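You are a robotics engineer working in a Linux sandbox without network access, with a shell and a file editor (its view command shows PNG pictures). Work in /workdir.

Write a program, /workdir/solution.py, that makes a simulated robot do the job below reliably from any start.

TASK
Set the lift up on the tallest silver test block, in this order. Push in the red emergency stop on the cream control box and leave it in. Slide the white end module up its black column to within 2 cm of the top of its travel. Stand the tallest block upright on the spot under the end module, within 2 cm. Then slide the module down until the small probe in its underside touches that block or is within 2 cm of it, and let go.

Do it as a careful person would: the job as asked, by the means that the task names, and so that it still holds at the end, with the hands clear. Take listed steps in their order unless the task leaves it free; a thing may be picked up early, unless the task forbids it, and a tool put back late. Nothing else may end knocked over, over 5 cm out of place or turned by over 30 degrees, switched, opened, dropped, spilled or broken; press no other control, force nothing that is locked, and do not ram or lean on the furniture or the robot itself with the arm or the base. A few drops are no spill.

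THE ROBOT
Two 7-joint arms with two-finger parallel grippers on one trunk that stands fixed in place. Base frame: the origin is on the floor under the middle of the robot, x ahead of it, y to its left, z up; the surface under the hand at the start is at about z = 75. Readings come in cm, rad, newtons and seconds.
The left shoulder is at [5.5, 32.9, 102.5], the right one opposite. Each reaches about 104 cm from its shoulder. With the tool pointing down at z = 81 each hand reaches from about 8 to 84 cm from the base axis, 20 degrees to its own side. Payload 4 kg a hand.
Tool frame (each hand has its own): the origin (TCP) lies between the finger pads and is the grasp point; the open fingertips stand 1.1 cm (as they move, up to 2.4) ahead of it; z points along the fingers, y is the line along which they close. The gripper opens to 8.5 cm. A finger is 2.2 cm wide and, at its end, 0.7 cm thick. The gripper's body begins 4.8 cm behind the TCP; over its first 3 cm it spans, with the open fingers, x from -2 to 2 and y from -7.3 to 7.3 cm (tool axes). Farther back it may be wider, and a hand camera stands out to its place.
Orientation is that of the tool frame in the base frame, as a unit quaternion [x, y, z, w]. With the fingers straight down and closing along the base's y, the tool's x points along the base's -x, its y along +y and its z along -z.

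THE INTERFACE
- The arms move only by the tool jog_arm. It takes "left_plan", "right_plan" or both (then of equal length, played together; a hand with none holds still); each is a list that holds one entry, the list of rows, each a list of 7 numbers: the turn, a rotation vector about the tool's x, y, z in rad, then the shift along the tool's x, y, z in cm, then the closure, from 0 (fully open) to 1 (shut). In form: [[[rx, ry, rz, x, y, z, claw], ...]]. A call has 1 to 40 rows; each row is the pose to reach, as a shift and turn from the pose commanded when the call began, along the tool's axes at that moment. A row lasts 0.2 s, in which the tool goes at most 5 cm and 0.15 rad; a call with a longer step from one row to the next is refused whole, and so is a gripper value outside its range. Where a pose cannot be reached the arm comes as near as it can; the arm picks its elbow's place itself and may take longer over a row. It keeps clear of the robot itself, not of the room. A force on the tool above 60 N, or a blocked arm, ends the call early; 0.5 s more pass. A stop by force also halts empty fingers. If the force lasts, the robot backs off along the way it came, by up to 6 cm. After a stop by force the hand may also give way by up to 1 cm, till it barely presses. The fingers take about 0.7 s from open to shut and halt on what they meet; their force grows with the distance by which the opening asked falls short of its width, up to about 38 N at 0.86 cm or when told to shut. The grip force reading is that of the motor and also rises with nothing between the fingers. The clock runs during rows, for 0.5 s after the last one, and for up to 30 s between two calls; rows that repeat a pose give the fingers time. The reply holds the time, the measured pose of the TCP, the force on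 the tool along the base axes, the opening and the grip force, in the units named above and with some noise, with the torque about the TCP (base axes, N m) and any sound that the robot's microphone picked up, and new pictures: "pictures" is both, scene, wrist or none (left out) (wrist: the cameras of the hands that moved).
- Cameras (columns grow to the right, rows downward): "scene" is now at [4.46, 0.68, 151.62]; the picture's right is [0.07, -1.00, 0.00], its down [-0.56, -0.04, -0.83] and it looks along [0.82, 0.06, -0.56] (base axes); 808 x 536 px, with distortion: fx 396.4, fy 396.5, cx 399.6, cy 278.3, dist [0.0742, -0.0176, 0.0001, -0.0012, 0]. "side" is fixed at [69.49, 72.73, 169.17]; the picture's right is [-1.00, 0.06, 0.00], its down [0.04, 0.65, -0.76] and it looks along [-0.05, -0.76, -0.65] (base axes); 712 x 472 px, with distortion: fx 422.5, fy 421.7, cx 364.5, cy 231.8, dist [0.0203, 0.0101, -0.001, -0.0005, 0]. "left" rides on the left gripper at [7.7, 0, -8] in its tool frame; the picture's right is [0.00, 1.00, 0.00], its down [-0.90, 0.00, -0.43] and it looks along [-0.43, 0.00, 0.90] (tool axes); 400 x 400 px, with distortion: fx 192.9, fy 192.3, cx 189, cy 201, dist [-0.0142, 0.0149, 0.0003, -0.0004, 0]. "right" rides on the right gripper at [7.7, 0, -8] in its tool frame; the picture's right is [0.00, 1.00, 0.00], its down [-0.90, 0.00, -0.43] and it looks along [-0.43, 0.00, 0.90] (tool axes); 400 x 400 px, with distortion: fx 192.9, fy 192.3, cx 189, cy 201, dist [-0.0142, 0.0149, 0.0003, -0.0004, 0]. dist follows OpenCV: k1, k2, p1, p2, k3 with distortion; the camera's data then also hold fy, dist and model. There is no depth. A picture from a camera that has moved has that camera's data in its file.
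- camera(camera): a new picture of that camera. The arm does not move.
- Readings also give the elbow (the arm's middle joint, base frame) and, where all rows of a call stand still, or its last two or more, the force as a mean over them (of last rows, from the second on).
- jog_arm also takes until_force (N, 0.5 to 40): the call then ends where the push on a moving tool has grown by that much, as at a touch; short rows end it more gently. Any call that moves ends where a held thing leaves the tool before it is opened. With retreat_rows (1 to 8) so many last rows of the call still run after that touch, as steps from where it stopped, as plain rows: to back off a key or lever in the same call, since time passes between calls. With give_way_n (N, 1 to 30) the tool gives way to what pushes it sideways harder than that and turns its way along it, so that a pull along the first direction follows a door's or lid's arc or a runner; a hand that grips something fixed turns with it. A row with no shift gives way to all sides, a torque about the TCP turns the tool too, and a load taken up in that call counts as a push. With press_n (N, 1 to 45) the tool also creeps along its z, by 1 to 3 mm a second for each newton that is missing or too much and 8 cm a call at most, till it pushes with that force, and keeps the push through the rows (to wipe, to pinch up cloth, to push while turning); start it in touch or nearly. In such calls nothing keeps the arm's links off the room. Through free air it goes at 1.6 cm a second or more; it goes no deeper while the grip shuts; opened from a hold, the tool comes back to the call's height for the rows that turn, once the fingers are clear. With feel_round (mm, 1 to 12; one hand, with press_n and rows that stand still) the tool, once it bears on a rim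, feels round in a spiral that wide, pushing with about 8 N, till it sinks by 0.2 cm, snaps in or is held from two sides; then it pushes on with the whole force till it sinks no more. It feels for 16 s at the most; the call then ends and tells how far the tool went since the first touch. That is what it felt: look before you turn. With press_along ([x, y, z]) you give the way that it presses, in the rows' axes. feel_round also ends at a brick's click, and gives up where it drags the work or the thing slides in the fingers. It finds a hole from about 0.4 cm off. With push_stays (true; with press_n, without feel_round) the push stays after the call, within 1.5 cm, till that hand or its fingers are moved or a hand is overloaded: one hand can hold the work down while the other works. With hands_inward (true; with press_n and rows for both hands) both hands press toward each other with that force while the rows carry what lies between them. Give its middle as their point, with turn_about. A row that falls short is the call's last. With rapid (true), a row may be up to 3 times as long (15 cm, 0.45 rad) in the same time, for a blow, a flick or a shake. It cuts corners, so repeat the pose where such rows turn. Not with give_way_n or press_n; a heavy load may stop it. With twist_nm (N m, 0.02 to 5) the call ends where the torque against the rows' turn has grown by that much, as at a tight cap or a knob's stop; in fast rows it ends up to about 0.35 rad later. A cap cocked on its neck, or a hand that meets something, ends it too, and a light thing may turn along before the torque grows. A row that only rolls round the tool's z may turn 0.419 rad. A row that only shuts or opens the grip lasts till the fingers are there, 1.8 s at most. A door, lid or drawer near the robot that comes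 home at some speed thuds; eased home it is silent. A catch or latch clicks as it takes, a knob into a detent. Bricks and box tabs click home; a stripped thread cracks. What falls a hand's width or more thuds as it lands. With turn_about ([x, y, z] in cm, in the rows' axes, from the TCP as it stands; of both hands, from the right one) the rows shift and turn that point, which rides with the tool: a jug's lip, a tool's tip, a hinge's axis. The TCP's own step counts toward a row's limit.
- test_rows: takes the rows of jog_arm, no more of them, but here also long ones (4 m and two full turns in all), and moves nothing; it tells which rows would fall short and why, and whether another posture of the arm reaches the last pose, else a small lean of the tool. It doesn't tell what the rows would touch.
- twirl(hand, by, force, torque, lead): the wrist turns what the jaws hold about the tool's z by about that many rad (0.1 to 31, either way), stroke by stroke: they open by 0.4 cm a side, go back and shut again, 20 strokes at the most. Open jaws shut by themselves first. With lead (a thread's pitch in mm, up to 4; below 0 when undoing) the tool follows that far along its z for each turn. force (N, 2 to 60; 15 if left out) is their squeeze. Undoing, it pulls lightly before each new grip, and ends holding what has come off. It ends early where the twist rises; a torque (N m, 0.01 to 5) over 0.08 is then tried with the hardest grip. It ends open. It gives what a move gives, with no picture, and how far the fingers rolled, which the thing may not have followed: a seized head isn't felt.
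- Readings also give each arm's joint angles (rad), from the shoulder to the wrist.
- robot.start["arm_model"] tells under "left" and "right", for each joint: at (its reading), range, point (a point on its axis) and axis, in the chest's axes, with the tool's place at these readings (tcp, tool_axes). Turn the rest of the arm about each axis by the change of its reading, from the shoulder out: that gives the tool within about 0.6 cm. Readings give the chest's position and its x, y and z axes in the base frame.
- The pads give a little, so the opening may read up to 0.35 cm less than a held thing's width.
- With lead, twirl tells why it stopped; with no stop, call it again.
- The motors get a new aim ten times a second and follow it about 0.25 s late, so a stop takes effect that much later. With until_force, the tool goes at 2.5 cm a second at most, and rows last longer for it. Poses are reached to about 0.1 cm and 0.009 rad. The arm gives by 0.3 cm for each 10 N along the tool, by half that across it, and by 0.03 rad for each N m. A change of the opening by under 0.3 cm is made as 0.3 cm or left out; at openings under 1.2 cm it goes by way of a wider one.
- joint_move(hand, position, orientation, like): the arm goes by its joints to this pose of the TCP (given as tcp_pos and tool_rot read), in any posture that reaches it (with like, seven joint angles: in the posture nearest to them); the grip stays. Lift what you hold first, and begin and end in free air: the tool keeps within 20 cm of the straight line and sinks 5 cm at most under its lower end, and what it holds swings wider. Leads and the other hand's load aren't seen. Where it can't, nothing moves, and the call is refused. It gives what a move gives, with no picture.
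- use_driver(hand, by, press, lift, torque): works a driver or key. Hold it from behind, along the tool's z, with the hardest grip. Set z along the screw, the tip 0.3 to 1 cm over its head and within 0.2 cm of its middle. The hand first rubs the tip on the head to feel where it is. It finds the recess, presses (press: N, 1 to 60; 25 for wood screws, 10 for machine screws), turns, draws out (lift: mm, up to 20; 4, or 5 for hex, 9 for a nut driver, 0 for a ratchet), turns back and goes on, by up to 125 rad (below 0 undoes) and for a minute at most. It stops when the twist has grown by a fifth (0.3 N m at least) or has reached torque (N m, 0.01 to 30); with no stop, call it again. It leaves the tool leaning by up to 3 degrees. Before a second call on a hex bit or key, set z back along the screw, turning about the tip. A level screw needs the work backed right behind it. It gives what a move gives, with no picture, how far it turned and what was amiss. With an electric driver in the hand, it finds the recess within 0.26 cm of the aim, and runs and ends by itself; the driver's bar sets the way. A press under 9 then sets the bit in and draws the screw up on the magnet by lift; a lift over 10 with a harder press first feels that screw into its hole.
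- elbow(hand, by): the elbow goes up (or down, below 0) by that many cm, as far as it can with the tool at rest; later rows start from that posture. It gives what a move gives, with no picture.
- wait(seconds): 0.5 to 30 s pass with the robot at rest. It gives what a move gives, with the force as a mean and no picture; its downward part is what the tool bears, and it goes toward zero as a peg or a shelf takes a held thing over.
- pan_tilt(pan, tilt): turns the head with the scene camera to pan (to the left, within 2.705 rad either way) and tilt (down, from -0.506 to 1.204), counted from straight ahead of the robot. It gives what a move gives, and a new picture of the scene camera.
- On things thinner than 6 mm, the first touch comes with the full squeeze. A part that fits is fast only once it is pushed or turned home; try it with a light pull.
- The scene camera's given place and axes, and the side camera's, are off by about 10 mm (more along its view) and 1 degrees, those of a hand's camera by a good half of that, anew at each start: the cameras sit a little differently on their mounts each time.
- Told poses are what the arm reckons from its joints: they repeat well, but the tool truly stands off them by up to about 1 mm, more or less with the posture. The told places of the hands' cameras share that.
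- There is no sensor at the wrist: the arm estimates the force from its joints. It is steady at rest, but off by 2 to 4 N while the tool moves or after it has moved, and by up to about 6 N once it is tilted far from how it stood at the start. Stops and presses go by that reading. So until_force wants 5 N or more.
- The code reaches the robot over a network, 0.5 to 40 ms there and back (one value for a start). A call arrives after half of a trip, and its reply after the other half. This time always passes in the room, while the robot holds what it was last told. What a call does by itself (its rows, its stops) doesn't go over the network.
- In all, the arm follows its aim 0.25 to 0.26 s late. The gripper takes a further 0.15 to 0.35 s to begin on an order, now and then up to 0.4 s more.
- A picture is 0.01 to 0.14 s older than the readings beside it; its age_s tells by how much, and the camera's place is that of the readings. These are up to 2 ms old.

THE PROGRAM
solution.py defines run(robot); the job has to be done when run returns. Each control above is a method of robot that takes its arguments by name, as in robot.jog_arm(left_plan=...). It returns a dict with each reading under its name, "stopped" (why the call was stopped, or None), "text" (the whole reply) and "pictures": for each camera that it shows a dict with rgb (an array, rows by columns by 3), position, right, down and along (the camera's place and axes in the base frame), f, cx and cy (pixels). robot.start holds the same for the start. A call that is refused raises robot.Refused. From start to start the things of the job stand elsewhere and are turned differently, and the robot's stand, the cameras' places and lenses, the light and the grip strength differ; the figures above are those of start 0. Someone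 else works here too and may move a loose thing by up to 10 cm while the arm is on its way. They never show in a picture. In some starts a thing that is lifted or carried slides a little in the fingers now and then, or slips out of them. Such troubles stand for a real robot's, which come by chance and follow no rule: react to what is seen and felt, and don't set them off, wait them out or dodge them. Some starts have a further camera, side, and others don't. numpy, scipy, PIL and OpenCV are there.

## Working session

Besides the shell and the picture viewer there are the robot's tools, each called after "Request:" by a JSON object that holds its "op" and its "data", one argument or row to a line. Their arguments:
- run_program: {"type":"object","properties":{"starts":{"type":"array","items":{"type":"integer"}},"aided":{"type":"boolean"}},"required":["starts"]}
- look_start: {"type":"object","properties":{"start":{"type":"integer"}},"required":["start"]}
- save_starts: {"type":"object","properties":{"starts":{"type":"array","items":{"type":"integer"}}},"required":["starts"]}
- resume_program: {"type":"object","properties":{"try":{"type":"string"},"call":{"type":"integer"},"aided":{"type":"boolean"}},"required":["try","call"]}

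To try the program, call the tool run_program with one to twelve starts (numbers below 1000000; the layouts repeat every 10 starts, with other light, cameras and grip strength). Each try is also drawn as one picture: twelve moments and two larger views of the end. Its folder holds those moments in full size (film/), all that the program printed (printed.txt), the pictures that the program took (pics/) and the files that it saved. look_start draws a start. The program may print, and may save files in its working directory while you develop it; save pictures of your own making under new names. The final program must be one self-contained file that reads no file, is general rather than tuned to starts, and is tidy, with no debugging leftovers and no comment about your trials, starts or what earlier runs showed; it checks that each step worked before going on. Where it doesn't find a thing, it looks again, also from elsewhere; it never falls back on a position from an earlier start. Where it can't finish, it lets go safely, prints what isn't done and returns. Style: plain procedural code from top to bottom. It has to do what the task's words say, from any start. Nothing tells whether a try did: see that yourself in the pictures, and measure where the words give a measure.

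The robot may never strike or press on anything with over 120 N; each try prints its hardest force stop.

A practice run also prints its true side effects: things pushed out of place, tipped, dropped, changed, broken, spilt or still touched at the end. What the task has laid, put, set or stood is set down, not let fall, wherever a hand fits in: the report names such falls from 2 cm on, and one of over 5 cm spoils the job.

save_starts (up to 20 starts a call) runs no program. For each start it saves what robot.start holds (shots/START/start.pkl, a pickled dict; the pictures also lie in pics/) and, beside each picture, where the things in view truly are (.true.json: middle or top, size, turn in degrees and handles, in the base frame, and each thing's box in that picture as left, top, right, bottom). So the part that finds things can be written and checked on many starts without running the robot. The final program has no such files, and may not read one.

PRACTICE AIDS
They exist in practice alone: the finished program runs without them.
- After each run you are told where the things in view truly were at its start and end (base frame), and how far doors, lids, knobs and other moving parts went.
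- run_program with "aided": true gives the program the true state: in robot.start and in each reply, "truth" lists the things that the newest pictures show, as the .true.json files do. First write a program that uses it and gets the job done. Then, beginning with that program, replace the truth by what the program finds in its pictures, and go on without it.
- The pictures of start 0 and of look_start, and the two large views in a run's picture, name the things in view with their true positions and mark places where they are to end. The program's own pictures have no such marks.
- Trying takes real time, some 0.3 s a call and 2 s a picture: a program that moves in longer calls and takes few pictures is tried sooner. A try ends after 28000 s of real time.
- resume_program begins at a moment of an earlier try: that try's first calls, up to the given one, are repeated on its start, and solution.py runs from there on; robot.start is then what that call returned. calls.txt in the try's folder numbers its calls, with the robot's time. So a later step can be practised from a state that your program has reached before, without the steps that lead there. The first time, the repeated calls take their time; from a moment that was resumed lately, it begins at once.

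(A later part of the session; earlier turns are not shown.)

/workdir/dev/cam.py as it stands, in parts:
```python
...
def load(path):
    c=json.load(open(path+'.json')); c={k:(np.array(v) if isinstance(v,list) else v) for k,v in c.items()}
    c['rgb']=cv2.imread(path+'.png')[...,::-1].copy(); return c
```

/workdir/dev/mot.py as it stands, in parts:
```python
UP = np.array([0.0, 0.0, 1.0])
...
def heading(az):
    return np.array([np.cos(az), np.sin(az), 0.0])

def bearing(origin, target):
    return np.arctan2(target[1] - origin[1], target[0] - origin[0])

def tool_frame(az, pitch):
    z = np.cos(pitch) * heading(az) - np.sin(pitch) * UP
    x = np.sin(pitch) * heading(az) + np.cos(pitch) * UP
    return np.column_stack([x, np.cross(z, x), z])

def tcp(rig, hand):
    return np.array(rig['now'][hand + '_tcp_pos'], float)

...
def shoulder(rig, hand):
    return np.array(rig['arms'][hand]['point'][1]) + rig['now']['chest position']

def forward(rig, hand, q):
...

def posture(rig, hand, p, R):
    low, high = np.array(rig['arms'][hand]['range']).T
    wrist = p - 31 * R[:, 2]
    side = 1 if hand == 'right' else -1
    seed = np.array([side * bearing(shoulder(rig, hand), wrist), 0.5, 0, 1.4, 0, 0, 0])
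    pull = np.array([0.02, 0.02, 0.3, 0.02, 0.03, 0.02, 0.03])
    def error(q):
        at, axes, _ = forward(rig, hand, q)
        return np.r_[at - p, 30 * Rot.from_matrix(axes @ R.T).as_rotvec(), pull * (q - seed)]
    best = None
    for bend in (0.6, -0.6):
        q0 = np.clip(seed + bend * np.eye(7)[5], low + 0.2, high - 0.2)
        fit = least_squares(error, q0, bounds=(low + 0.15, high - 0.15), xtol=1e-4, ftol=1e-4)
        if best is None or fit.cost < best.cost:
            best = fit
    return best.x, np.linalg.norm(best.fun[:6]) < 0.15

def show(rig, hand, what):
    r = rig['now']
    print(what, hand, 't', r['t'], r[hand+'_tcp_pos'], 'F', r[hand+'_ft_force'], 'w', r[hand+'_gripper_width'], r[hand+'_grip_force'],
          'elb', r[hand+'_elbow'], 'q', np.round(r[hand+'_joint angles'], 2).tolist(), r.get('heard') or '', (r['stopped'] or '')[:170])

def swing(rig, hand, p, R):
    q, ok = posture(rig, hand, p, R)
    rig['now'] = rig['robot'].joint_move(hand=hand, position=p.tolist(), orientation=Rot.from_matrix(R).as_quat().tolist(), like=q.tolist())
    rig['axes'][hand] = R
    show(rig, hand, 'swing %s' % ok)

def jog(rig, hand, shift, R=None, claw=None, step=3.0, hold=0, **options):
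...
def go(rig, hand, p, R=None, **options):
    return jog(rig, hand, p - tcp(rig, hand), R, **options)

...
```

View /workdir/v/a.png

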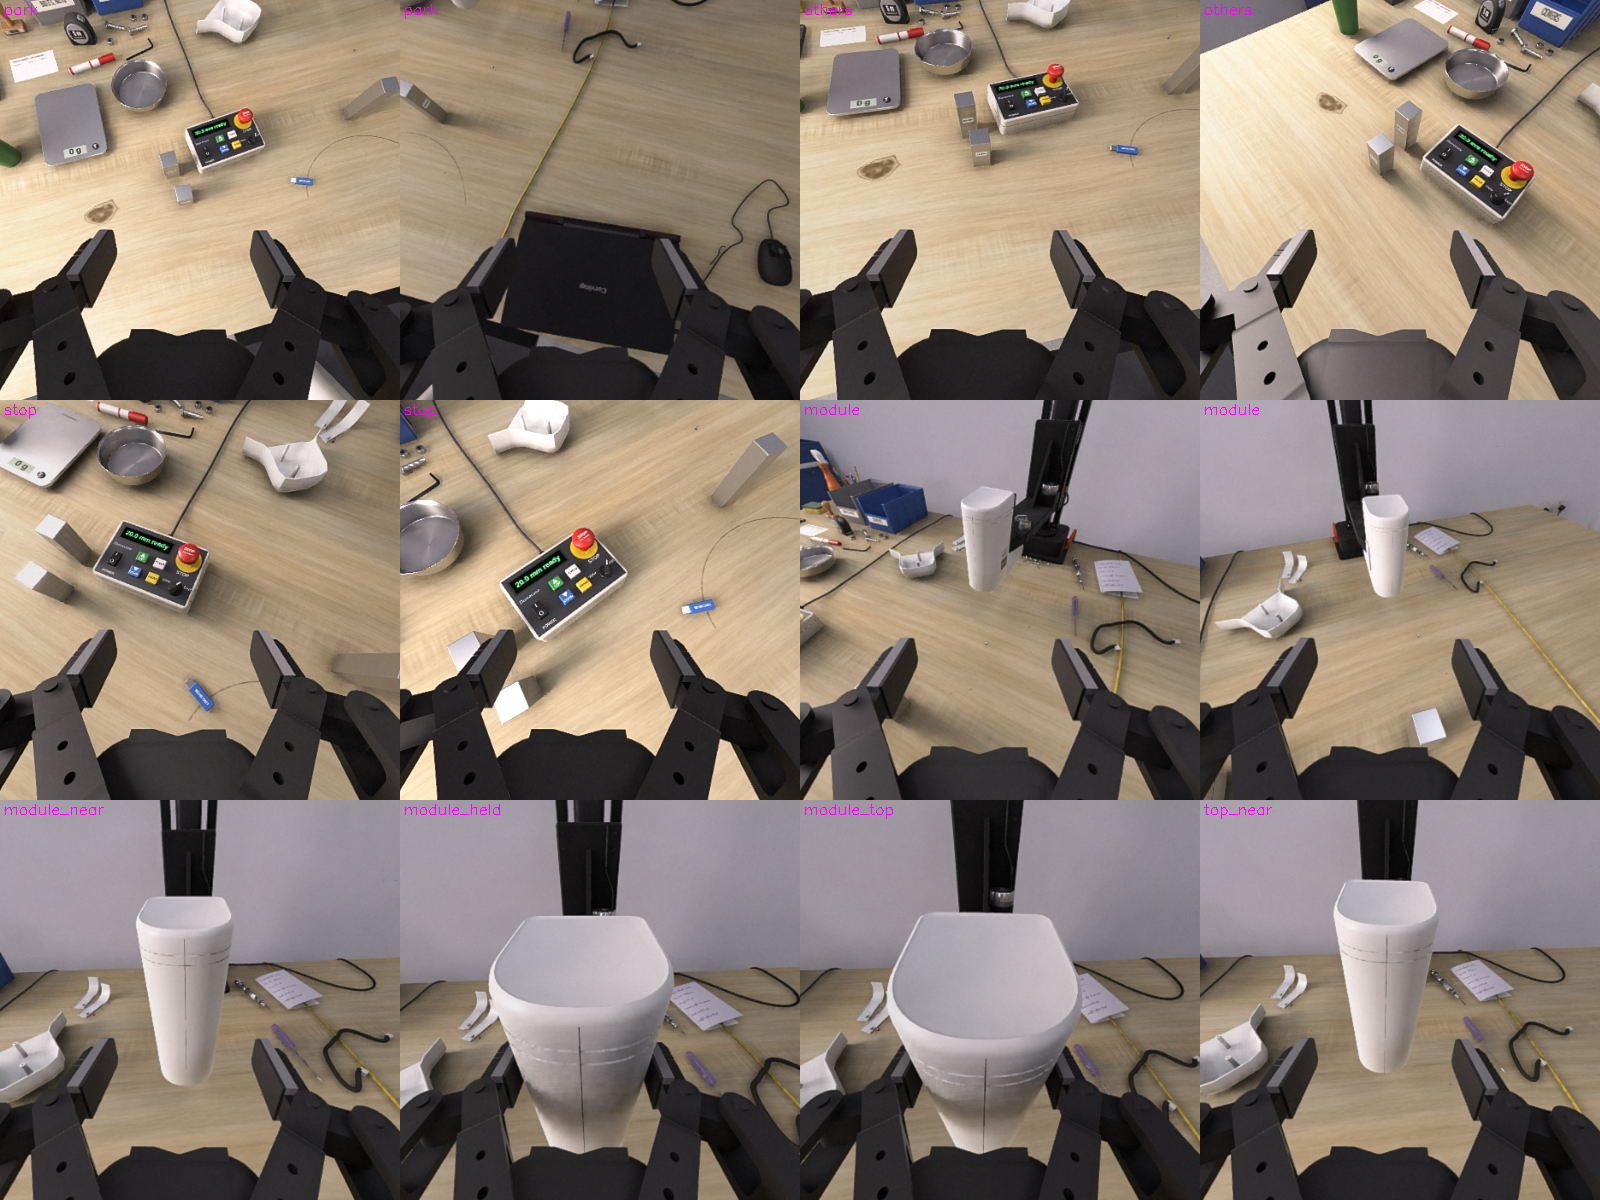

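```bash
cd /workdir; sed -n 32,42p runs/003_start0/calls.txt; cat > dev/mk.py <<'EOF'
import sys
hdr="import numpy as np, cv2, json, pickle\nfrom scipy.spatial.transform import Rotation as Rot\nfrom scipy.optimize import least_squares\n"
open('/workdir/solution.py','w').write(hdr+''.join(open('/workdir/dev/'+f).read()+'\n' for f in sys.argv[1:]))
EOF
cat > dev/e3.py <<'EOF'
D=np.radians
def run(robot):
    print(robot.start.keys())
    rig=dict(robot=robot,now=robot.start,arms=robot.start.get('arm_model'),axes={},claw={'left':0.0,'right':1.0})
    h='right'; rig['axes'][h]=tool_frame(bearing([94.8,-6.5],[111.2,-8.1]),D(10))
    for k in range(12):
        jog(rig,h,0.6*UP,step=0.3,hold=2)
        print('   T',rig['now']['right_ft_torque'],[t['now'] for t in rig['now'].get('truth',[]) if t['name']=='end module'])
    for k in range(6):
        jog(rig,h,3*UP,step=0.5)
        print('   T',rig['now']['right_ft_torque'],[t['now'] for t in rig['now'].get('truth',[]) if t['name']=='end module'])
        if rig['now']['stopped']: break
EOF
python3 dev/mk.py mot.py e3.py
```

```text
32 112.2 s joint_move
33 112.2 s camera
34 113.7 s jog_arm
35 113.7 s camera
36 117.4 s jog_arm
37 119.0 s jog_arm
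38 119.0 s camera
39 125.8 s jog_arm
40 125.8 s camera
41 126.8 s wait
42 128.2 s jog_arm
```

Request:
{"op": "resume_program", "data": {
  "try": "003_start0",
  "call": 38,
  "aided": true
}}

```text
start 0: the program ran to its end; ended at 123 s after 13 calls; force stops 0; side effects: end module is still touched; picture: runs/004_start0/film.png
truly, at the start (base frame, cm): emergency stop middle [70.1, 30.3, 81.5], slid to 0.0 (shut 0.0, open 0.7); end module middle [111.2, -8.1, 95.1], slid to 2.0 (shut 0.0, open 28.0); tall test block middle [66.8, -2.1, 80.5], turned -7.0 degrees; spot under the end module top [94.8, -6.5, 75.0], turned -90.0 degrees; network plug middle [33.4, -35.8, 76.2], turned -174.0 degrees; laptop lid middle [36.5, -55.9, 78.5], turned to -0.0 degrees (shut -1.0, open 135.0); short test block middle [55.0, 50.0, 78.7], turned -93.0 degrees; speed dial middle [64.2, 29.7, 80.4], turned to 70.0 degrees (shut 0.0, open 70.0); down button middle [63.8, 37.3, 79.8], slid to -0.0 (shut 0.0, open 0.3); probe button middle [64.1, 34.0, 79.8], slid to -0.0 (shut 0.0, open 0.3); laptop middle [36.9, -55.8, 76.8], turned -84.0 degrees; usb stick middle [51.4, 18.3, 75.4], turned -20.0 degrees; power switch middle [64.2, 41.8, 79.8], turned to 20.0 degrees (shut 0.0, open 20.0); up button middle [66.6, 37.6, 79.8], slid to -0.0 (shut 0.0, open 0.3); cycle button middle [67.0, 34.3, 79.8], slid to -0.0 (shut 0.0, open 0.3)
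truly, at the end (base frame, cm): emergency stop middle [70.1, 30.3, 80.8], slid to 0.7 (shut 0.0, open 0.7); end module middle [111.2, -8.1, 100.8], slid to 7.75 (shut 0.0, open 28.0); tall test block middle [66.8, -2.1, 80.5], turned -7.0 degrees; spot under the end module top [94.8, -6.5, 75.0], turned -90.0 degrees; carriage lock knob middle [124.8, -12.1, 103.9], turned to 0.0 degrees (shut 0.0, open 90.0); short test block middle [55.0, 50.0, 78.7], turned -93.0 degrees; small screwdriver middle [103.0, -28.7, 75.7], turned -172.0 degrees; middle test block middle [63.0, 51.5, 79.5], turned -88.0 degrees; plastic cover shell middle [105.4, 24.2, 77.3], turned -90.0 degrees; power switch middle [64.2, 41.8, 79.8], turned to 20.0 degrees (shut 0.0, open 20.0); down button middle [63.8, 37.3, 79.8], slid to -0.0 (shut 0.0, open 0.3); up button middle [66.6, 37.6, 79.8], slid to -0.0 (shut 0.0, open 0.3); probe button middle [64.1, 34.0, 79.8], slid to -0.0 (shut 0.0, open 0.3); wiring harness middle [101.8, -39.6, 75.5]; cycle button middle [67.0, 34.3, 79.8], slid to -0.0 (shut 0.0, open 0.3); speed dial middle [64.2, 29.7, 80.4], turned to 70.0 degrees (shut 0.0, open 70.0)
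truly, parts that move: emergency stop slides from 0 (shut) to 7 (open) mm: 0 at the start, 0 to 7 on the way, 7 at the end; end module slides from 0 (shut) to 280 (open) mm: 20 at the start, 20 to 77.5 on the way, 77.5 at the end; laptop lid turns from -1 (shut) to 135 (open) degrees: -0 at the start, -0 to -0 on the way, -0 at the end; speed dial turns from 0 (shut) to 70 (open) degrees: 70 at the start, 70 to 70 on the way, 70 at the end; down button slides from 0 (shut) to 3 (open) mm: -0 at the start, -0 to -0 on the way, -0 at the end; probe button slides from 0 (shut) to 3 (open) mm: -0 at the start, -0 to -0 on the way, -0 at the end; power switch turns from 0 (shut) to 20 (open) degrees: 20 at the start, 20 to 20 on the way, 20 at the end; up button slides from 0 (shut) to 3 (open) mm: -0 at the start, -0 to -0 on the way, -0 at the end
, -15.5, 119.81] q [0.49, 1.14, 0.04, 1.0, -1.08, -0.63, 0.83]  
   T [-0.01, -0.01, -1.46] [2.26]
jog off=0.007 right t 108.0 [94.08, -6.39, 97.91] F [1.1, -3.6, -9.0] w 6.96 38.0 elb [39.99, -15.49, 120.19] q [0.49, 1.14, 0.04, 0.99, -1.09, -0.62, 0.84]  
   T [0.55, -0.44, 0.84] [2.84]
jog off=0.009 right t 109.3 [94.1, -6.39, 98.51] F [-0.9, -3.7, -7.0] w 6.96 37.5 elb [39.82, -15.59, 120.5] q [0.49, 1.13, 0.04, 0.99, -1.1, -0.62, 0.86]  
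   T [-0.26, -0.19, -1.4] [3.41]
jog off=0.009 right t 110.7 [94.08, -6.42, 99.09] F [0.4, -5.4, -8.6] w 6.96 38.2 elb [39.7, -15.7, 120.82] q [0.49, 1.12, 0.04, 0.99, -1.12, -0.62, 0.87]  
   T [0.32, -0.09, 1.03] [3.97]
jog off=0.009 right t 112.0 [94.09, -6.4, 99.59] F [0.4, -0.1, -7.1] w 6.96 37.4 elb [39.6, -15.79, 121.1] q [0.49, 1.11, 0.04, 0.99, -1.13, -0.61, 0.89]  
   T [0.11, -0.13, -1.81] [4.47]
jog off=0.008 right t 113.3 [94.1, -6.4, 100.1] F [-1.2, -5.5, -8.1] w 6.96 37.7 elb [39.51, -15.88, 121.39] q [0.49, 1.1, 0.04, 0.99, -1.14, -0.61, 0.91]  
   T [0.23, -0.13, 1.01] [4.96]
jog off=0.009 right t 114.6 [94.07, -6.4, 100.59] F [3.3, -2.8, -8.3] w 6.96 38.0 elb [39.3, -15.89, 121.61] q [0.49, 1.1, 0.04, 0.99, -1.15, -0.61, 0.92]  
   T [0.55, -0.18, 0.89] [5.4]
jog off=0.012 right t 115.9 [94.1, -6.4, 101.03] F [-0.1, -2.6, -7.3] w 6.96 37.7 elb [39.31, -16.0, 121.89] q [0.49, 1.09, 0.04, 0.98, -1.17, -0.6, 0.94]  
   T [-0.14, -0.03, -1.82] [5.84]
jog off=0.014 right t 117.2 [94.11, -6.41, 101.49] F [1.2, -2.7, -6.1] w 6.96 37.7 elb [39.19, -16.11, 122.1] q [0.48, 1.09, 0.04, 0.98, -1.18, -0.6, 0.96]  
   T [0.61, 0.12, 0.83] [6.26]
jog off=0.015 right t 118.5 [94.13, -6.41, 101.89] F [1.9, -1.5, -7.0] w 6.96 38.4 elb [39.1, -16.21, 122.31] q [0.48, 1.08, 0.04, 0.98, -1.19, -0.59, 0.97]  
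   T [-0.11, -0.07, -1.84] [6.63]
jog off=0.019 right t 119.8 [94.13, -6.41, 102.3] F [-2.0, -3.2, -7.5] w 6.96 38.4 elb [39.0, -16.32, 122.47] q [0.48, 1.07, 0.03, 0.97, -1.21, -0.59, 1.0]  
   T [0.31, 0.04, 0.56] [7.02]
jog off=0.019 right t 121.1 [94.12, -6.42, 102.63] F [3.3, 2.0, -6.6] w 6.96 37.8 elb [38.89, -16.3, 122.69] q [0.48, 1.07, 0.03, 0.97, -1.22, -0.59, 1.01]  
   T [0.24, -0.29, -2.18] [7.35]
jog off=0.042 right t 123.3 [94.17, -6.41, 103.08] F [0.1, -0.2, -5.7] w 6.96 37.6 elb [38.9, -16.61, 123.0] q [0.48, 1.06, 0.02, 0.95, -1.3, -0.58, 1.1]  stopped in row 6 (right hand): the arm was blocked (hand on something outside); the commanded pose is now the measured one
   T [-0.07, -0.35, -1.87] [7.75]
```

```bash
cd /workdir/dev; cat > k2.py <<'EOF'
from base import *
np.set_printoptions(precision=1,suppress=True,linewidth=160)
s=pickle.load(open('../shots/0/start.pkl','rb')); m=s['arm_model']['right']
def torques(q,F):
    R=np.eye(3); t=np.zeros(3); P=[];A=[]
    for p,a,d in zip(np.array(m['point']),np.array(m['axis']),np.array(q)-m['at']):
        P.append(R@p+t);A.append(R@a)
        Ri=Rot.from_rotvec(a/np.linalg.norm(a)*d).as_matrix(); t=t+R@(p-Ri@p); R=R@Ri
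    T=R@np.array(m['tcp'])+t; P=np.array(P+[T])/100
    ms=[(1,1.16,.47),(2,1.16,.56),(3,.93,.36),(4,.68,.6),(5,.68,.27),(6,.5,-.15),(6,1.0,.35)]
    out=[]
    for j in range(7):
        M=np.cross(P[7]-P[j],[0,0,-F])
        for i,ma,f in ms:
            if i>=j: M=M+np.cross(P[i]+f*(P[i+1]-P[i])-P[j],[0,0,-9.81*ma])
        out.append(M@A[j])
    return np.array(out)
if __name__=='__main__':
  for n,q in [('r1 ok',[0.913,1.609,1.585,1.009,-2.477,0.007,0.857]),('r1 ok',[0.885,1.297,1.326,0.974,-2.232,-0.056,1.014]),('r1 ok',[0.794,1.075,0.984,0.871,-2.122,-0.201,1.281]),('r1 top',[0.744,1.021,0.852,0.801,-2.183,-0.269,1.473]),('r3 ok',[0.49,1.14,0.04,0.99,-1.09,-0.62,0.84]),('r3 stall',[0.48,1.07,0.03,0.97,-1.22,-0.59,1.01])]:
    print(n,torques(q,0),torques(q,8))
EOF
python3 k2.py; cd ..; cat > dev/e3.py <<'EOF'
D=np.radians
def run(robot):
    rig=dict(robot=robot,now=robot.start,arms=robot.start.get('arm_model'),axes={},claw={'left':0.0,'right':1.0})
    h='right'; rig['axes'][h]=tool_frame(bearing([94.8,-6.5],[111.2,-8.1]),D(10))
    def rep(): print('   T',rig['now']['right_ft_torque'],[t['now'] for t in rig['now'].get('truth',[]) if t['name']=='end module'])
    for k in range(3):
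        jog(rig,h,0*UP,hold=2); rep()
    jog(rig,h,0*UP,claw=0.0); 
    jog(rig,h,0*UP,claw=1-6.5/8.5); rep()
    for k in range(10):
        jog(rig,h,3*UP,step=0.5); rep()
        if rig['now']['stopped']: break
EOF
python3 dev/mk.py mot.py e3.py
```

```text
r1 ok [  0.   27.1 -10.5  -0.5   0.    2.    0. ] [  0.   33.1 -14.7  -0.7   0.    3.6   0. ]
r1 ok [ 0.  27.1 -9.5  4.4 -0.1  1.6  0. ] [  0.   33.3 -13.4   6.1  -0.3   2.9   0. ]
r1 ok [ 0.  27.3 -7.1  8.3 -0.6  0.9  0. ] [  0.   33.8 -10.1  11.6  -1.1   1.6   0. ]
r1 top [ 0.  27.5 -6.   9.4 -0.8  0.3  0. ] [ 0.  34.2 -8.6 13.1 -1.5  0.5  0. ]
r3 ok [ 0.  29.  -1.4 10.4 -1.3  2.1  0. ] [ 0.  36.3 -2.6 14.6 -2.4  3.7  0. ]
r3 stall [ 0.  28.8 -1.3 10.8 -1.4  1.7 -0. ] [ 0.  36.  -2.4 15.1 -2.6  3.  -0. ]
```

Request:
{"op": "resume_program", "data": {
  "try": "003_start0",
  "call": 38,
  "aided": true
}}

```text
start 0: the program ran to its end; ended at 116 s after 7 calls; force stops 0; side effects: end module is still touched; picture: runs/005_start0/film.png
truly, at the start (base frame, cm): emergency stop middle [70.1, 30.3, 81.5], slid to 0.0 (shut 0.0, open 0.7); end module middle [111.2, -8.1, 95.1], slid to 2.0 (shut 0.0, open 28.0); tall test block middle [66.8, -2.1, 80.5], turned -7.0 degrees; spot under the end module top [94.8, -6.5, 75.0], turned -90.0 degrees; network plug middle [33.4, -35.8, 76.2], turned -174.0 degrees; laptop lid middle [36.5, -55.9, 78.5], turned to -0.0 degrees (shut -1.0, open 135.0); short test block middle [55.0, 50.0, 78.7], turned -93.0 degrees; speed dial middle [64.2, 29.7, 80.4], turned to 70.0 degrees (shut 0.0, open 70.0); down button middle [63.8, 37.3, 79.8], slid to -0.0 (shut 0.0, open 0.3); probe button middle [64.1, 34.0, 79.8], slid to -0.0 (shut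 0.0, open 0.3); laptop middle [36.9, -55.8, 76.8], turned -84.0 degrees; usb stick middle [51.4, 18.3, 75.4], turned -20.0 degrees; power switch middle [64.2, 41.8, 79.8], turned to 20.0 degrees (shut 0.0, open 20.0); up button middle [66.6, 37.6, 79.8], slid to -0.0 (shut 0.0, open 0.3); cycle button middle [67.0, 34.3, 79.8], slid to -0.0 (shut 0.0, open 0.3)
truly, at the end (base frame, cm): emergency stop middle [70.1, 30.3, 80.8], slid to 0.7 (shut 0.0, open 0.7); end module middle [111.2, -8.1, 95.9], slid to 2.86 (shut 0.0, open 28.0); tall test block middle [66.8, -2.1, 80.5], turned -7.0 degrees; spot under the end module top [94.8, -6.5, 75.0], turned -90.0 degrees; carriage lock knob middle [124.8, -12.1, 99.0], turned to 0.0 degrees (shut 0.0, open 90.0); small screwdriver middle [103.0, -28.7, 75.7], turned -172.0 degrees; short test block middle [55.0, 50.0, 78.7], turned -93.0 degrees; plastic cover shell middle [105.4, 24.2, 77.3], turned -90.0 degrees; middle test block middle [63.0, 51.5, 79.5], turned -88.0 degrees; harness connector middle [97.3, -38.7, 75.4], turned -152.0 degrees; power switch middle [64.2, 41.8, 79.8], turned to 20.0 degrees (shut 0.0, open 20.0); wiring harness middle [101.8, -39.6, 75.5]; network cable middle [109.9, -32.3, 70.1]; down button middle [63.8, 37.3, 79.8], slid to -0.0 (shut 0.0, open 0.3); curved trim cover middle [122.4, 15.7, 77.1], turned -117.0 degrees; precision screwdriver middle [122.4, -27.2, 75.8], turned -163.0 degrees
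truly, parts that move: emergency stop slides from 0 (shut) to 7 (open) mm: 0 at the start, 0 to 7 on the way, 7 at the end; end module slides from 0 (shut) to 280 (open) mm: 20 at the start, 20 to 28.6 on the way, 28.6 at the end; laptop lid turns from -1 (shut) to 135 (open) degrees: -0 at the start, -0 to -0 on the way, -0 at the end; speed dial turns from 0 (shut) to 70 (open) degrees: 70 at the start, 70 to 70 on the way, 70 at the end; down button slides from 0 (shut) to 3 (open) mm: -0 at the start, -0 to -0 on the way, -0 at the end; probe button slides from 0 (shut) to 3 (open) mm: -0 at the start, -0 to -0 on the way, -0 at the end; power switch turns from 0 (shut) to 20 (open) degrees: 20 at the start, 20 to 20 on the way, 20 at the end; up button slides from 0 (shut) to 3 (open) mm: -0 at the start, -0 to -0 on the way, -0 at the end
jog off=0.004 right t 106.5 [94.08, -6.4, 97.01] F [0.1, -7.4, -1.9] w 6.96 38.2 elb [40.2, -15.42, 119.61] q [0.49, 1.15, 0.05, 1.0, -1.07, -0.64, 0.81]  
   T [0.42, -0.26, 1.52] [2.0]
jog off=0.004 right t 107.6 [94.1, -6.39, 97.02] F [0.9, 0.8, -0.6] w 6.96 38.1 elb [40.2, -15.42, 119.61] q [0.49, 1.15, 0.05, 1.0, -1.06, -0.64, 0.81]  
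   T [0.07, -0.28, -1.89] [2.0]
jog off=0.003 right t 108.7 [94.1, -6.39, 97.03] F [1.8, -6.3, -1.7] w 6.96 38.1 elb [40.19, -15.4, 119.51] q [0.49, 1.15, 0.05, 0.99, -1.07, -0.64, 0.81]  
   T [0.23, -0.3, 1.34] [2.0]
jog off=0.004 right t 110.0 [94.03, -6.38, 97.04] F [0.3, -3.5, -2.3] w 8.52 0.1 elb [40.2, -15.41, 119.6] q [0.49, 1.15, 0.05, 1.0, -1.06, -0.64, 0.8]  
jog off=0.004 right t 111.8 [94.05, -6.41, 97.04] F [0.1, -5.4, -1.9] w 6.96 19.6 elb [40.2, -15.41, 119.6] q [0.49, 1.15, 0.05, 1.0, -1.06, -0.64, 0.8]  
   T [0.23, -0.17, 0.53] [2.0]
jog off=0.029 right t 113.5 [94.01, -6.4, 97.43] F [1.3, -2.5, -7.8] w 6.96 19.0 elb [39.99, -15.6, 120.21] q [0.49, 1.13, 0.04, 0.99, -1.12, -0.61, 0.87]  
   T [0.22, -0.15, -1.1] [2.32]
jog off=0.052 right t 115.8 [93.99, -6.38, 98.03] F [-0.1, -2.9, -5.1] w 6.96 18.9 elb [39.81, -15.79, 120.7] q [0.48, 1.12, 0.04, 0.98, -1.19, -0.59, 0.96]  stopped in row 6 (right hand): the arm was blocked (hand on something outside); the commanded pose is now the measured one
   T [0.09, -0.19, -1.3] [2.86]
```

```bash
cd /workdir/dev; cat > k3.py <<'EOF'
from k2 import *
lo,hi=np.array(m['range']).T
def ik3(p,R,q3,q0):
    def res(q):
        pp,RR,_=fk(m,q); return np.r_[pp-p,30*Rot.from_matrix(RR@R.T).as_rotvec(),10*(q[2]-q3)]
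    r=least_squares(res,q0,bounds=(lo,hi)); return r.x,np.linalg.norm(r.fun)
np.set_printoptions(precision=2)
for y in(-6.5,-16.5):
 for pitch,daz in((0,0),(10,0),(-8,0),(0,8)):
  print('y',y,'pitch',pitch,'daz',daz)
  for z in(96,109,122):
    out=[]
    for q3 in(0,0.6,0.9,1.2,1.5,1.8):
        az=np.radians(-5.6+daz); R=tool_frame(az,np.radians(pitch)); p=np.array([93.8,y,z])
        q,e=ik3(p,R,q3,np.array([.5+q3/4,1.1+q3/4,q3,1,-1.1-q3,-.4,.8]))
        t0=torques(q,0)[1]; t1=torques(q,1)[1]
        out.append('%4.1f/z%3.0f/q5 %4.1f q6 %5.2f%s'%((36.2-t0)/(t1-t0),fk(m,q)[2][3][2],q[4],q[5],'!' if e>.2 else ''))
    print('  ',z,' | '.join(out))
EOF
python3 k3.py
```

```text
y -6.5 pitch 0 daz 0
   96  7.8/z116/q5 -0.8 q6 -0.86 |  9.4/z113/q5 -1.1 q6 -0.60 | 10.7/z110/q5 -1.2 q6 -0.45 | 12.0/z105/q5 -1.3 q6 -0.28 | 12.9/z 99/q5 -1.4 q6 -0.09 | 13.0/z 94/q5 -1.6 q6  0.10
   109  8.5/z124/q5 -0.9 q6 -0.73 | 10.2/z122/q5 -1.2 q6 -0.48 | 11.4/z119/q5 -1.3 q6 -0.32 | 12.5/z114/q5 -1.4 q6 -0.16 | 13.0/z109/q5 -1.7 q6  0.03 | 12.8/z103/q5 -1.7 q6  0.21
   122  9.2/z128/q5 -1.3 q6 -0.60 | 10.5/z127/q5 -1.7 q6 -0.37 | 11.5/z124/q5 -2.0 q6 -0.24 | 12.2/z121/q5 -2.8 q6 -0.15 | 12.6/z119/q5 -3.1 q6 -0.12! | 12.0/z112/q5 -1.3 q6  0.34
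y -6.5 pitch 10 daz 0
   96  7.9/z119/q5 -1.0 q6 -0.67 |  9.5/z117/q5 -1.3 q6 -0.39 | 10.8/z114/q5 -1.4 q6 -0.23 | 11.9/z109/q5 -1.6 q6 -0.05 | 12.6/z103/q5 -1.6 q6  0.13 | 12.6/z 98/q5 -1.8 q6  0.32
   109  8.7/z126/q5 -1.3 q6 -0.58 | 10.2/z124/q5 -1.8 q6 -0.31 | 11.2/z121/q5 -2.2 q6 -0.18 | 12.1/z118/q5 -3.1 q6 -0.12! | 12.5/z112/q5 -1.2 q6  0.26 | 12.2/z107/q5 -1.6 q6  0.43
   122  9.1/z128/q5 -1.8 q6 -0.58 | 10.2/z127/q5 -2.5 q6 -0.42 | 10.8/z125/q5 -3.0 q6 -0.38 | 11.5/z124/q5 -3.1 q6 -0.34! | 12.1/z123/q5 -3.1 q6 -0.30! | 11.0/z116/q5 -1.3 q6  0.59
y -6.5 pitch -8 daz 0
   96  7.5/z112/q5 -0.7 q6 -1.01 |  9.1/z110/q5 -1.0 q6 -0.77 | 10.3/z107/q5 -1.2 q6 -0.62 | 11.6/z102/q5 -1.4 q6 -0.45 | 12.5/z 96/q5 -1.7 q6 -0.27 | 12.7/z 91/q5 -2.4 q6 -0.11
   109  8.2/z121/q5 -0.8 q6 -0.88 |  9.8/z119/q5 -1.0 q6 -0.64 | 11.0/z116/q5 -1.1 q6 -0.50 | 12.1/z111/q5 -1.3 q6 -0.33 | 12.8/z106/q5 -1.4 q6 -0.15 | 12.7/z100/q5 -1.8 q6  0.03
   122  8.9/z127/q5 -1.0 q6 -0.71 | 10.3/z125/q5 -1.2 q6 -0.48 | 11.3/z123/q5 -1.4 q6 -0.35 | 12.2/z119/q5 -1.6 q6 -0.20 | 12.5/z114/q5 -2.5 q6 -0.05 | 12.1/z109/q5 -1.4 q6  0.15
y -6.5 pitch 0 daz 8
   96  8.1/z118/q5 -0.5 q6 -0.82 |  9.7/z115/q5 -0.6 q6 -0.63 | 11.1/z111/q5 -0.7 q6 -0.51 | 12.5/z106/q5 -0.6 q6 -0.39 | 13.5/z 98/q5 -3.1 q6  0.26! | 13.5/z 93/q5 -3.0 q6  0.27
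   109  9.0/z125/q5 -0.6 q6 -0.65 | 10.5/z123/q5 -0.6 q6 -0.46 | 11.8/z120/q5 -0.5 q6 -0.36 | 12.9/z115/q5 -0.2 q6 -0.28 | 13.5/z109/q5 -2.9 q6  0.27 | 13.2/z103/q5 -2.6 q6  0.35
   122  9.7/z130/q5 -1.0 q6 -0.45 | 11.1/z128/q5 -1.0 q6 -0.23 | 12.1/z126/q5 -0.7 q6 -0.12 | 12.9/z123/q5 -2.5 q6  0.11 | 13.2/z118/q5 -2.1 q6  0.24 | 12.7/z112/q5 -2.1 q6  0.39
y -16.5 pitch 0 daz 0
   96  9.2/z119/q5 -0.6 q6 -0.90 | 11.2/z116/q5 -0.7 q6 -0.68 | 13.0/z112/q5 -0.7 q6 -0.55 | 14.7/z106/q5 -0.6 q6 -0.41 | 16.1/z 97/q5 -3.1 q6  0.27! | 16.1/z 92/q5 -2.9 q6  0.28
   109 10.2/z127/q5 -0.7 q6 -0.72 | 12.2/z125/q5 -0.7 q6 -0.51 | 13.8/z121/q5 -0.6 q6 -0.40 | 15.3/z116/q5 -0.3 q6 -0.30 | 16.1/z110/q5 -3.0 q6  0.28 | 15.7/z103/q5 -2.6 q6  0.36
   122 11.1/z132/q5 -1.0 q6 -0.52 | 12.9/z130/q5 -1.0 q6 -0.29 | 14.3/z128/q5 -0.8 q6 -0.17 | 15.5/z124/q5 -2.9 q6  0.10 | 15.9/z119/q5 -2.2 q6  0.22 | 15.2/z113/q5 -2.1 q6  0.39
y -16.5 pitch 10 daz 0
   96  9.5/z122/q5 -0.7 q6 -0.66 | 11.4/z120/q5 -0.7 q6 -0.43 | 13.0/z116/q5 -0.5 q6 -0.32 | 14.7/z110/q5 -3.1 q6  0.26! | 15.6/z104/q5 -2.7 q6  0.31 | 15.5/z 97/q5 -2.4 q6  0.43
   109 10.4/z129/q5 -1.0 q6 -0.50 | 12.3/z127/q5 -0.9 q6 -0.24 | 13.8/z124/q5 -0.4 q6 -0.13 | 15.1/z120/q5 -2.4 q6  0.16 | 15.7/z114/q5 -2.1 q6  0.32 | 15.2/z107/q5 -2.1 q6  0.51
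   122 11.1/z132/q5 -1.6 q6 -0.42 | 12.7/z131/q5 -2.4 q6 -0.19 | 13.8/z129/q5 -3.1 q6 -0.15! | 14.8/z126/q5 -1.0 q6  0.25 | 15.0/z121/q5 -1.4 q6  0.40 | 14.3/z116/q5 -1.7 q6  0.58
y -16.5 pitch -8 daz 0
   96  8.9/z116/q5 -0.5 q6 -1.07 | 10.8/z113/q5 -0.7 q6 -0.85 | 12.5/z108/q5 -0.8 q6 -0.71 | 14.3/z103/q5 -0.9 q6 -0.54 | 15.6/z 96/q5 -0.9 q6 -0.37 | 15.7/z 87/q5 -3.1 q6  0.15!
   109  9.8/z124/q5 -0.5 q6 -0.90 | 11.7/z122/q5 -0.7 q6 -0.71 | 13.3/z118/q5 -0.7 q6 -0.58 | 14.9/z113/q5 -0.6 q6 -0.45 | 15.9/z104/q5 -3.1 q6  0.27! | 15.6/z 99/q5 -3.1 q6  0.28
   122 10.7/z130/q5 -0.7 q6 -0.69 | 12.6/z128/q5 -0.7 q6 -0.49 | 14.0/z126/q5 -0.7 q6 -0.38 | 15.3/z122/q5 -0.5 q6 -0.28 | 15.8/z116/q5 -3.1 q6  0.22 | 15.2/z110/q5 -2.6 q6  0.29
y -16.5 pitch 0 daz 8
   96  9.4/z120/q5 -0.3 q6 -0.88 | 11.1/z117/q5 -0.4 q6 -0.76 | 12.8/z113/q5 -0.3 q6 -0.68 | 14.4/z107/q5 -0.3 q6 -0.60 | 15.7/z 98/q5 -3.1 q6  0.51! | 15.7/z 91/q5 -3.1 q6  0.50!
   109 10.5/z128/q5 -0.4 q6 -0.67 | 12.2/z125/q5 -0.3 q6 -0.56 | 13.6/z122/q5 -0.1 q6 -0.52 | 15.2/z117/q5 -3.1 q6  0.50! | 15.8/z110/q5 -3.0 q6  0.52 | 15.4/z103/q5 -2.8 q6  0.58
   122 11.4/z133/q5 -0.6 q6 -0.41 | 13.0/z131/q5 -0.2 q6 -0.29 | 14.3/z129/q5  0.1 q6 -0.28 | 15.5/z125/q5 -2.7 q6  0.34 | 15.8/z119/q5 -2.5 q6  0.44 | 15.1/z113/q5 -2.4 q6  0.57
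```

```bash
cd /workdir; python3 - <<'EOF'
s=open('dev/mot.py').read()
a=s.index('def posture'); b=s.index('def show')
s=s[:a]+'''def posture(rig, hand, p, R, swivel=0.0):
    low, high = np.array(rig['arms'][hand]['range']).T
    side = 1 if hand == 'right' else -1
    az = side * bearing(shoulder(rig, hand), p - 31 * R[:, 2])
    seed = np.array([az + 0.3 * swivel, 0.6 + 0.5 * abs(swivel), swivel, 1.4, -swivel, 0, 0])
    pull = np.array([0.02, 0.02, 0.5, 0.02, 0.03, 0.02, 0.03])
    def error(q):
        at, axes, _ = forward(rig, hand, q)
        return np.r_[at - p, 30 * Rot.from_matrix(axes @ R.T).as_rotvec(), pull * (q - seed)]
    best = None
    for bend in (0.6, -0.6):
        q0 = np.clip(seed + bend * np.eye(7)[5], low + 0.2, high - 0.2)
        fit = least_squares(error, q0, bounds=(low + 0.15, high - 0.15), xtol=1e-4, ftol=1e-4)
        if best is None or fit.cost < best.cost:
            best = fit
    return best.x, np.linalg.norm(best.fun[:6]) < 0.15

'''+s[b:]
s=s.replace("def swing(rig, hand, p, R):\n    q, ok = posture(rig, hand, p, R)","def swing(rig, hand, p, R, swivel=0.0):\n    q, ok = posture(rig, hand, p, R, swivel)")
open('dev/mot.py','w').write(s)
import pickle
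open('dev/arms.py','w').write('ARMS='+repr(pickle.load(open('shots/0/start.pkl','rb'))['arm_model'])+'\n')
EOF
cat > dev/e3.py <<'EOF'
D=np.radians
def run(robot):
    rig=dict(robot=robot,now=robot.wait(seconds=0.5),arms=ARMS,axes={},claw={'left':0.0,'right':0.0})
    h='right'; az=bearing([94.8,-6.5],[111.2,-8.1]); u=heading(az)
    def rep(): print('   T',rig['now']['right_ft_torque'],[t['now'] for t in rig['now'].get('truth',[]) if t['name']=='end module'])
    def level():
        q=np.array(rig['now'][h+'_joint angles']); J=forward(rig,h,q)[2]
        want=J[1][2]+0.57*(J[5][2]-J[1][2])
        rig['now']=robot.elbow(hand=h,by=float(want-rig['now'][h+'_elbow'][2])); show(rig,h,'elbow want %.1f'%want)
    Rm=tool_frame(az,D(10)); g=np.array([94.8,-6.5,97])-0.3*u
    swing(rig,h,g-12*u+4*UP,Rm,1.5)
    go(rig,h,g-8*u); level()
    go(rig,h,g,step=0.5,until_force=10)
    jog(rig,h,0*UP,claw=1.0)
    for k in range(8):
        z=tcp(rig,h)[2]
        jog(rig,h,4*UP,step=0.5); rep()
        if rig['now']['stopped'] or tcp(rig,h)[2]-z<3: break
        level()
    rig['now']=robot.wait(seconds=1); show(rig,h,'wait')
    jog(rig,h,0*UP,hold=3); rep()
    jog(rig,h,-0.5*UP,hold=3); rep()
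    jog(rig,h,0*UP,claw=0.0); rep()
    jog(rig,h,-8*u); rep()
    jog(rig,h,-8*u); rep()
EOF
python3 dev/mk.py arms.py mot.py e3.py
```

```text
(no output)
```

Request:
{"op": "resume_program", "data": {
  "try": "003_start0",
  "call": 31,
  "aided": true
}}

```text
start 0: the program ran to its end; ended at 127 s after 15 calls; force stops 0; side effects: none; picture: runs/006_start0/film.png
truly, at the start (base frame, cm): emergency stop middle [70.1, 30.3, 81.5], slid to 0.0 (shut 0.0, open 0.7); end module middle [111.2, -8.1, 95.1], slid to 2.0 (shut 0.0, open 28.0); tall test block middle [66.8, -2.1, 80.5], turned -7.0 degrees; spot under the end module top [94.8, -6.5, 75.0], turned -90.0 degrees; network plug middle [33.4, -35.8, 76.2], turned -174.0 degrees; laptop lid middle [36.5, -55.9, 78.5], turned to -0.0 degrees (shut -1.0, open 135.0); short test block middle [55.0, 50.0, 78.7], turned -93.0 degrees; speed dial middle [64.2, 29.7, 80.4], turned to 70.0 degrees (shut 0.0, open 70.0); down button middle [63.8, 37.3, 79.8], slid to -0.0 (shut 0.0, open 0.3); probe button middle [64.1, 34.0, 79.8], slid to -0.0 (shut 0.0, open 0.3); laptop middle [36.9, -55.8, 76.8], turned -84.0 degrees; usb stick middle [51.4, 18.3, 75.4], turned -20.0 degrees; power switch middle [64.2, 41.8, 79.8], turned to 20.0 degrees (shut 0.0, open 20.0); up button middle [66.6, 37.6, 79.8], slid to -0.0 (shut 0.0, open 0.3); cycle button middle [67.0, 34.3, 79.8], slid to -0.0 (shut 0.0, open 0.3)
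truly, at the end (base frame, cm): emergency stop middle [70.1, 30.3, 80.8], slid to 0.7 (shut 0.0, open 0.7); end module middle [111.2, -8.1, 99.1], slid to 6.07 (shut 0.0, open 28.0); tall test block middle [66.8, -2.1, 80.5], turned -7.0 degrees; spot under the end module top [94.8, -6.5, 75.0], turned -90.0 degrees; short test block middle [55.0, 50.0, 78.7], turned -93.0 degrees; middle test block middle [63.0, 51.5, 79.5], turned -88.0 degrees; power switch middle [64.2, 41.8, 79.8], turned to 20.0 degrees (shut 0.0, open 20.0); down button middle [63.8, 37.3, 79.8], slid to -0.0 (shut 0.0, open 0.3); speed dial middle [64.2, 29.7, 80.4], turned to 70.0 degrees (shut 0.0, open 70.0); up button middle [66.6, 37.6, 79.8], slid to -0.0 (shut 0.0, open 0.3); probe button middle [64.1, 34.0, 79.8], slid to -0.0 (shut 0.0, open 0.3); small screwdriver middle [103.0, -28.7, 75.7], turned -172.0 degrees; usb stick middle [51.4, 18.3, 75.4], turned -20.0 degrees; cycle button middle [67.0, 34.3, 79.8], slid to -0.0 (shut 0.0, open 0.3); plastic cover shell middle [105.4, 24.2, 77.3], turned -90.0 degrees
truly, parts that move: emergency stop slides from 0 (shut) to 7 (open) mm: 0 at the start, 0 to 7 on the way, 7 at the end; end module slides from 0 (shut) to 280 (open) mm: 20 at the start, 20 to 60.8 on the way, 60.7 at the end; laptop lid turns from -1 (shut) to 135 (open) degrees: -0 at the start, -0 to -0 on the way, -0 at the end; speed dial turns from 0 (shut) to 70 (open) degrees: 70 at the start, 70 to 70 on the way, 70 at the end; down button slides from 0 (shut) to 3 (open) mm: -0 at the start, -0 to -0 on the way, -0 at the end; probe button slides from 0 (shut) to 3 (open) mm: -0 at the start, -0 to -0 on the way, -0 at the end; power switch turns from 0 (shut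) to 20 (open) degrees: 20 at the start, 20 to 20 on the way, 20 at the end; up button slides from 0 (shut) to 3 (open) mm: -0 at the start, -0 to -0 on the way, -0 at the end
100.98] F [-0.6, -1.5, -2.7] w 8.52 0.0 elb [21.8, 5.7, 107.61] q [1.21, 1.43, 1.53, 1.48, -2.26, 0.22, 0.84]  
jog off=0.002 right t 102.3 [86.57, -5.6, 97.05] F [-0.7, -2.2, -2.3] w 8.52 0.0 elb [25.58, 4.19, 104.43] q [1.11, 1.51, 1.51, 1.34, -2.28, 0.18, 0.8]  
elbow want 102.4 right t 103.5 [86.54, -5.68, 97.02] F [-0.1, -3.0, -2.4] w 8.52 0.1 elb [25.5, 4.32, 102.4] q [1.12, 1.56, 1.59, 1.34, -2.15, 0.23, 0.6]  
jog off=0.003 right t 107.4 [94.54, -6.45, 97.01] F [-1.1, -2.2, -0.6] w 8.52 0.1 elb [33.69, -2.3, 110.19] q [0.86, 1.37, 1.15, 1.0, -1.83, -0.08, 0.65]  
jog off=0.009 right t 109.0 [94.51, -6.3, 97.02] F [3.9, -1.9, 0.5] w 7.23 38.1 elb [33.6, -2.1, 109.69] q [0.87, 1.38, 1.18, 1.0, -1.83, -0.06, 0.63]  
jog off=0.013 right t 111.2 [94.5, -6.28, 100.41] F [1.8, -1.9, -7.9] w 7.23 37.7 elb [34.09, -4.3, 115.09] q [0.82, 1.25, 0.98, 0.99, -1.81, -0.13, 0.82]  
   T [0.92, -0.26, 0.81] [5.34]
elbow want 104.6 right t 116.1 [94.51, -6.26, 100.92] F [-0.5, -4.7, -5.6] w 7.23 38.1 elb [47.2, -29.7, 110.61] q [0.1, 1.39, -1.24, 0.94, -0.46, -1.06, 1.48]  
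jog off=0.044 right t 118.7 [94.52, -6.29, 101.28] F [3.0, 2.2, -4.7] w 7.23 37.2 elb [46.99, -29.71, 111.4] q [0.1, 1.37, -1.25, 0.92, -0.53, -1.04, 1.53]  stopped in row 8 (right hand): the arm was blocked (hand on something outside); the commanded pose is now the measured one
   T [0.12, -0.33, -2.32] [6.07]
wait right t 120.2 [94.54, -6.3, 101.29] F [0.1, -2.3, -3.1] w 7.23 37.8 elb [46.99, -29.8, 111.41] q [0.1, 1.37, -1.25, 0.93, -0.53, -1.04, 1.53]  
jog off=0.002 right t 121.5 [94.53, -6.29, 101.3] F [-0.5, -1.1, -1.1] w 7.23 37.4 elb [46.99, -29.68, 111.39] q [0.1, 1.37, -1.25, 0.93, -0.53, -1.04, 1.53]  
   T [0.17, -0.08, -1.79] [6.08]
jog off=0.008 right t 122.8 [94.53, -6.3, 101.28] F [2.9, 2.9, 2.5] w 7.23 38.0 elb [47.1, -30.01, 110.92] q [0.1, 1.38, -1.27, 0.93, -0.5, -1.05, 1.54]  
   T [-0.09, -0.21, -2.1] [6.07]
jog off=0.008 right t 124.5 [94.54, -6.3, 101.28] F [0.6, -1.9, -0.4] w 8.52 0.0 elb [47.09, -29.99, 110.99] q [0.1, 1.38, -1.27, 0.93, -0.51, -1.04, 1.53]  
   T [0.13, -0.06, -0.36] [6.07]
jog off=0.004 right t 125.8 [86.52, -5.42, 100.77] F [-0.3, -1.6, 0.5] w 8.52 0.1 elb [46.69, -32.09, 113.09] q [0.04, 1.33, -1.27, 1.27, -0.49, -1.3, 1.41]  
   T [-0.08, -0.06, -0.57] [6.07]
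jog off=0.004 right t 126.9 [78.62, -4.75, 100.77] F [0.5, -2.4, -2.7] w 8.52 0.0 elb [46.29, -32.6, 114.7] q [0.04, 1.29, -1.29, 1.53, -0.51, -1.52, 1.31]  
   T [0.13, -0.46, -0.28] [6.07]
```

```bash
cd /workdir; cut -c1-250 $(ls -d runs/* | tail -1)/printed.txt | head -16
```

```text
swing True right t 101.4 [82.55, -5.33, 100.98] F [-0.6, -1.5, -2.7] w 8.52 0.0 elb [21.8, 5.7, 107.61] q [1.21, 1.43, 1.53, 1.48, -2.26, 0.22, 0.84]  
jog off=0.002 right t 102.3 [86.57, -5.6, 97.05] F [-0.7, -2.2, -2.3] w 8.52 0.0 elb [25.58, 4.19, 104.43] q [1.11, 1.51, 1.51, 1.34, -2.28, 0.18, 0.8]  
elbow want 102.4 right t 103.5 [86.54, -5.68, 97.02] F [-0.1, -3.0, -2.4] w 8.52 0.1 elb [25.5, 4.32, 102.4] q [1.12, 1.56, 1.59, 1.34, -2.15, 0.23, 0.6]  
jog off=0.003 right t 107.4 [94.54, -6.45, 97.01] F [-1.1, -2.2, -0.6] w 8.52 0.1 elb [33.69, -2.3, 110.19] q [0.86, 1.37, 1.15, 1.0, -1.83, -0.08, 0.65]  
jog off=0.009 right t 109.0 [94.51, -6.3, 97.02] F [3.9, -1.9, 0.5] w 7.23 38.1 elb [33.6, -2.1, 109.69] q [0.87, 1.38, 1.18, 1.0, -1.83, -0.06, 0.63]  
jog off=0.013 right t 111.2 [94.5, -6.28, 100.41] F [1.8, -1.9, -7.9] w 7.23 37.7 elb [34.09, -4.3, 115.09] q [0.82, 1.25, 0.98, 0.99, -1.81, -0.13, 0.82]  
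   T [0.92, -0.26, 0.81] [5.34]
elbow want 104.6 right t 116.1 [94.51, -6.26, 100.92] F [-0.5, -4.7, -5.6] w 7.23 38.1 elb [47.2, -29.7, 110.61] q [0.1, 1.39, -1.24, 0.94, -0.46, -1.06, 1.48]  
jog off=0.044 right t 118.7 [94.52, -6.29, 101.28] F [3.0, 2.2, -4.7] w 7.23 37.2 elb [46.99, -29.71, 111.4] q [0.1, 1.37, -1.25, 0.92, -0.53, -1.04, 1.53]  stopped in row 8 (right hand): the arm was blocked (hand on something outside); the commanded
   T [0.12, -0.33, -2.32] [6.07]
wait right t 120.2 [94.54, -6.3, 101.29] F [0.1, -2.3, -3.1] w 7.23 37.8 elb [46.99, -29.8, 111.41] q [0.1, 1.37, -1.25, 0.93, -0.53, -1.04, 1.53]  
jog off=0.002 right t 121.5 [94.53, -6.29, 101.3] F [-0.5, -1.1, -1.1] w 7.23 37.4 elb [46.99, -29.68, 111.39] q [0.1, 1.37, -1.25, 0.93, -0.53, -1.04, 1.53]  
   T [0.17, -0.08, -1.79] [6.08]
jog off=0.008 right t 122.8 [94.53, -6.3, 101.28] F [2.9, 2.9, 2.5] w 7.23 38.0 elb [47.1, -30.01, 110.92] q [0.1, 1.38, -1.27, 0.93, -0.5, -1.05, 1.54]  
   T [-0.09, -0.21, -2.1] [6.07]
jog off=0.008 right t 124.5 [94.54, -6.3, 101.28] F [0.6, -1.9, -0.4] w 8.52 0.0 elb [47.09, -29.99, 110.99] q [0.1, 1.38, -1.27, 0.93, -0.51, -1.04, 1.53]  
```

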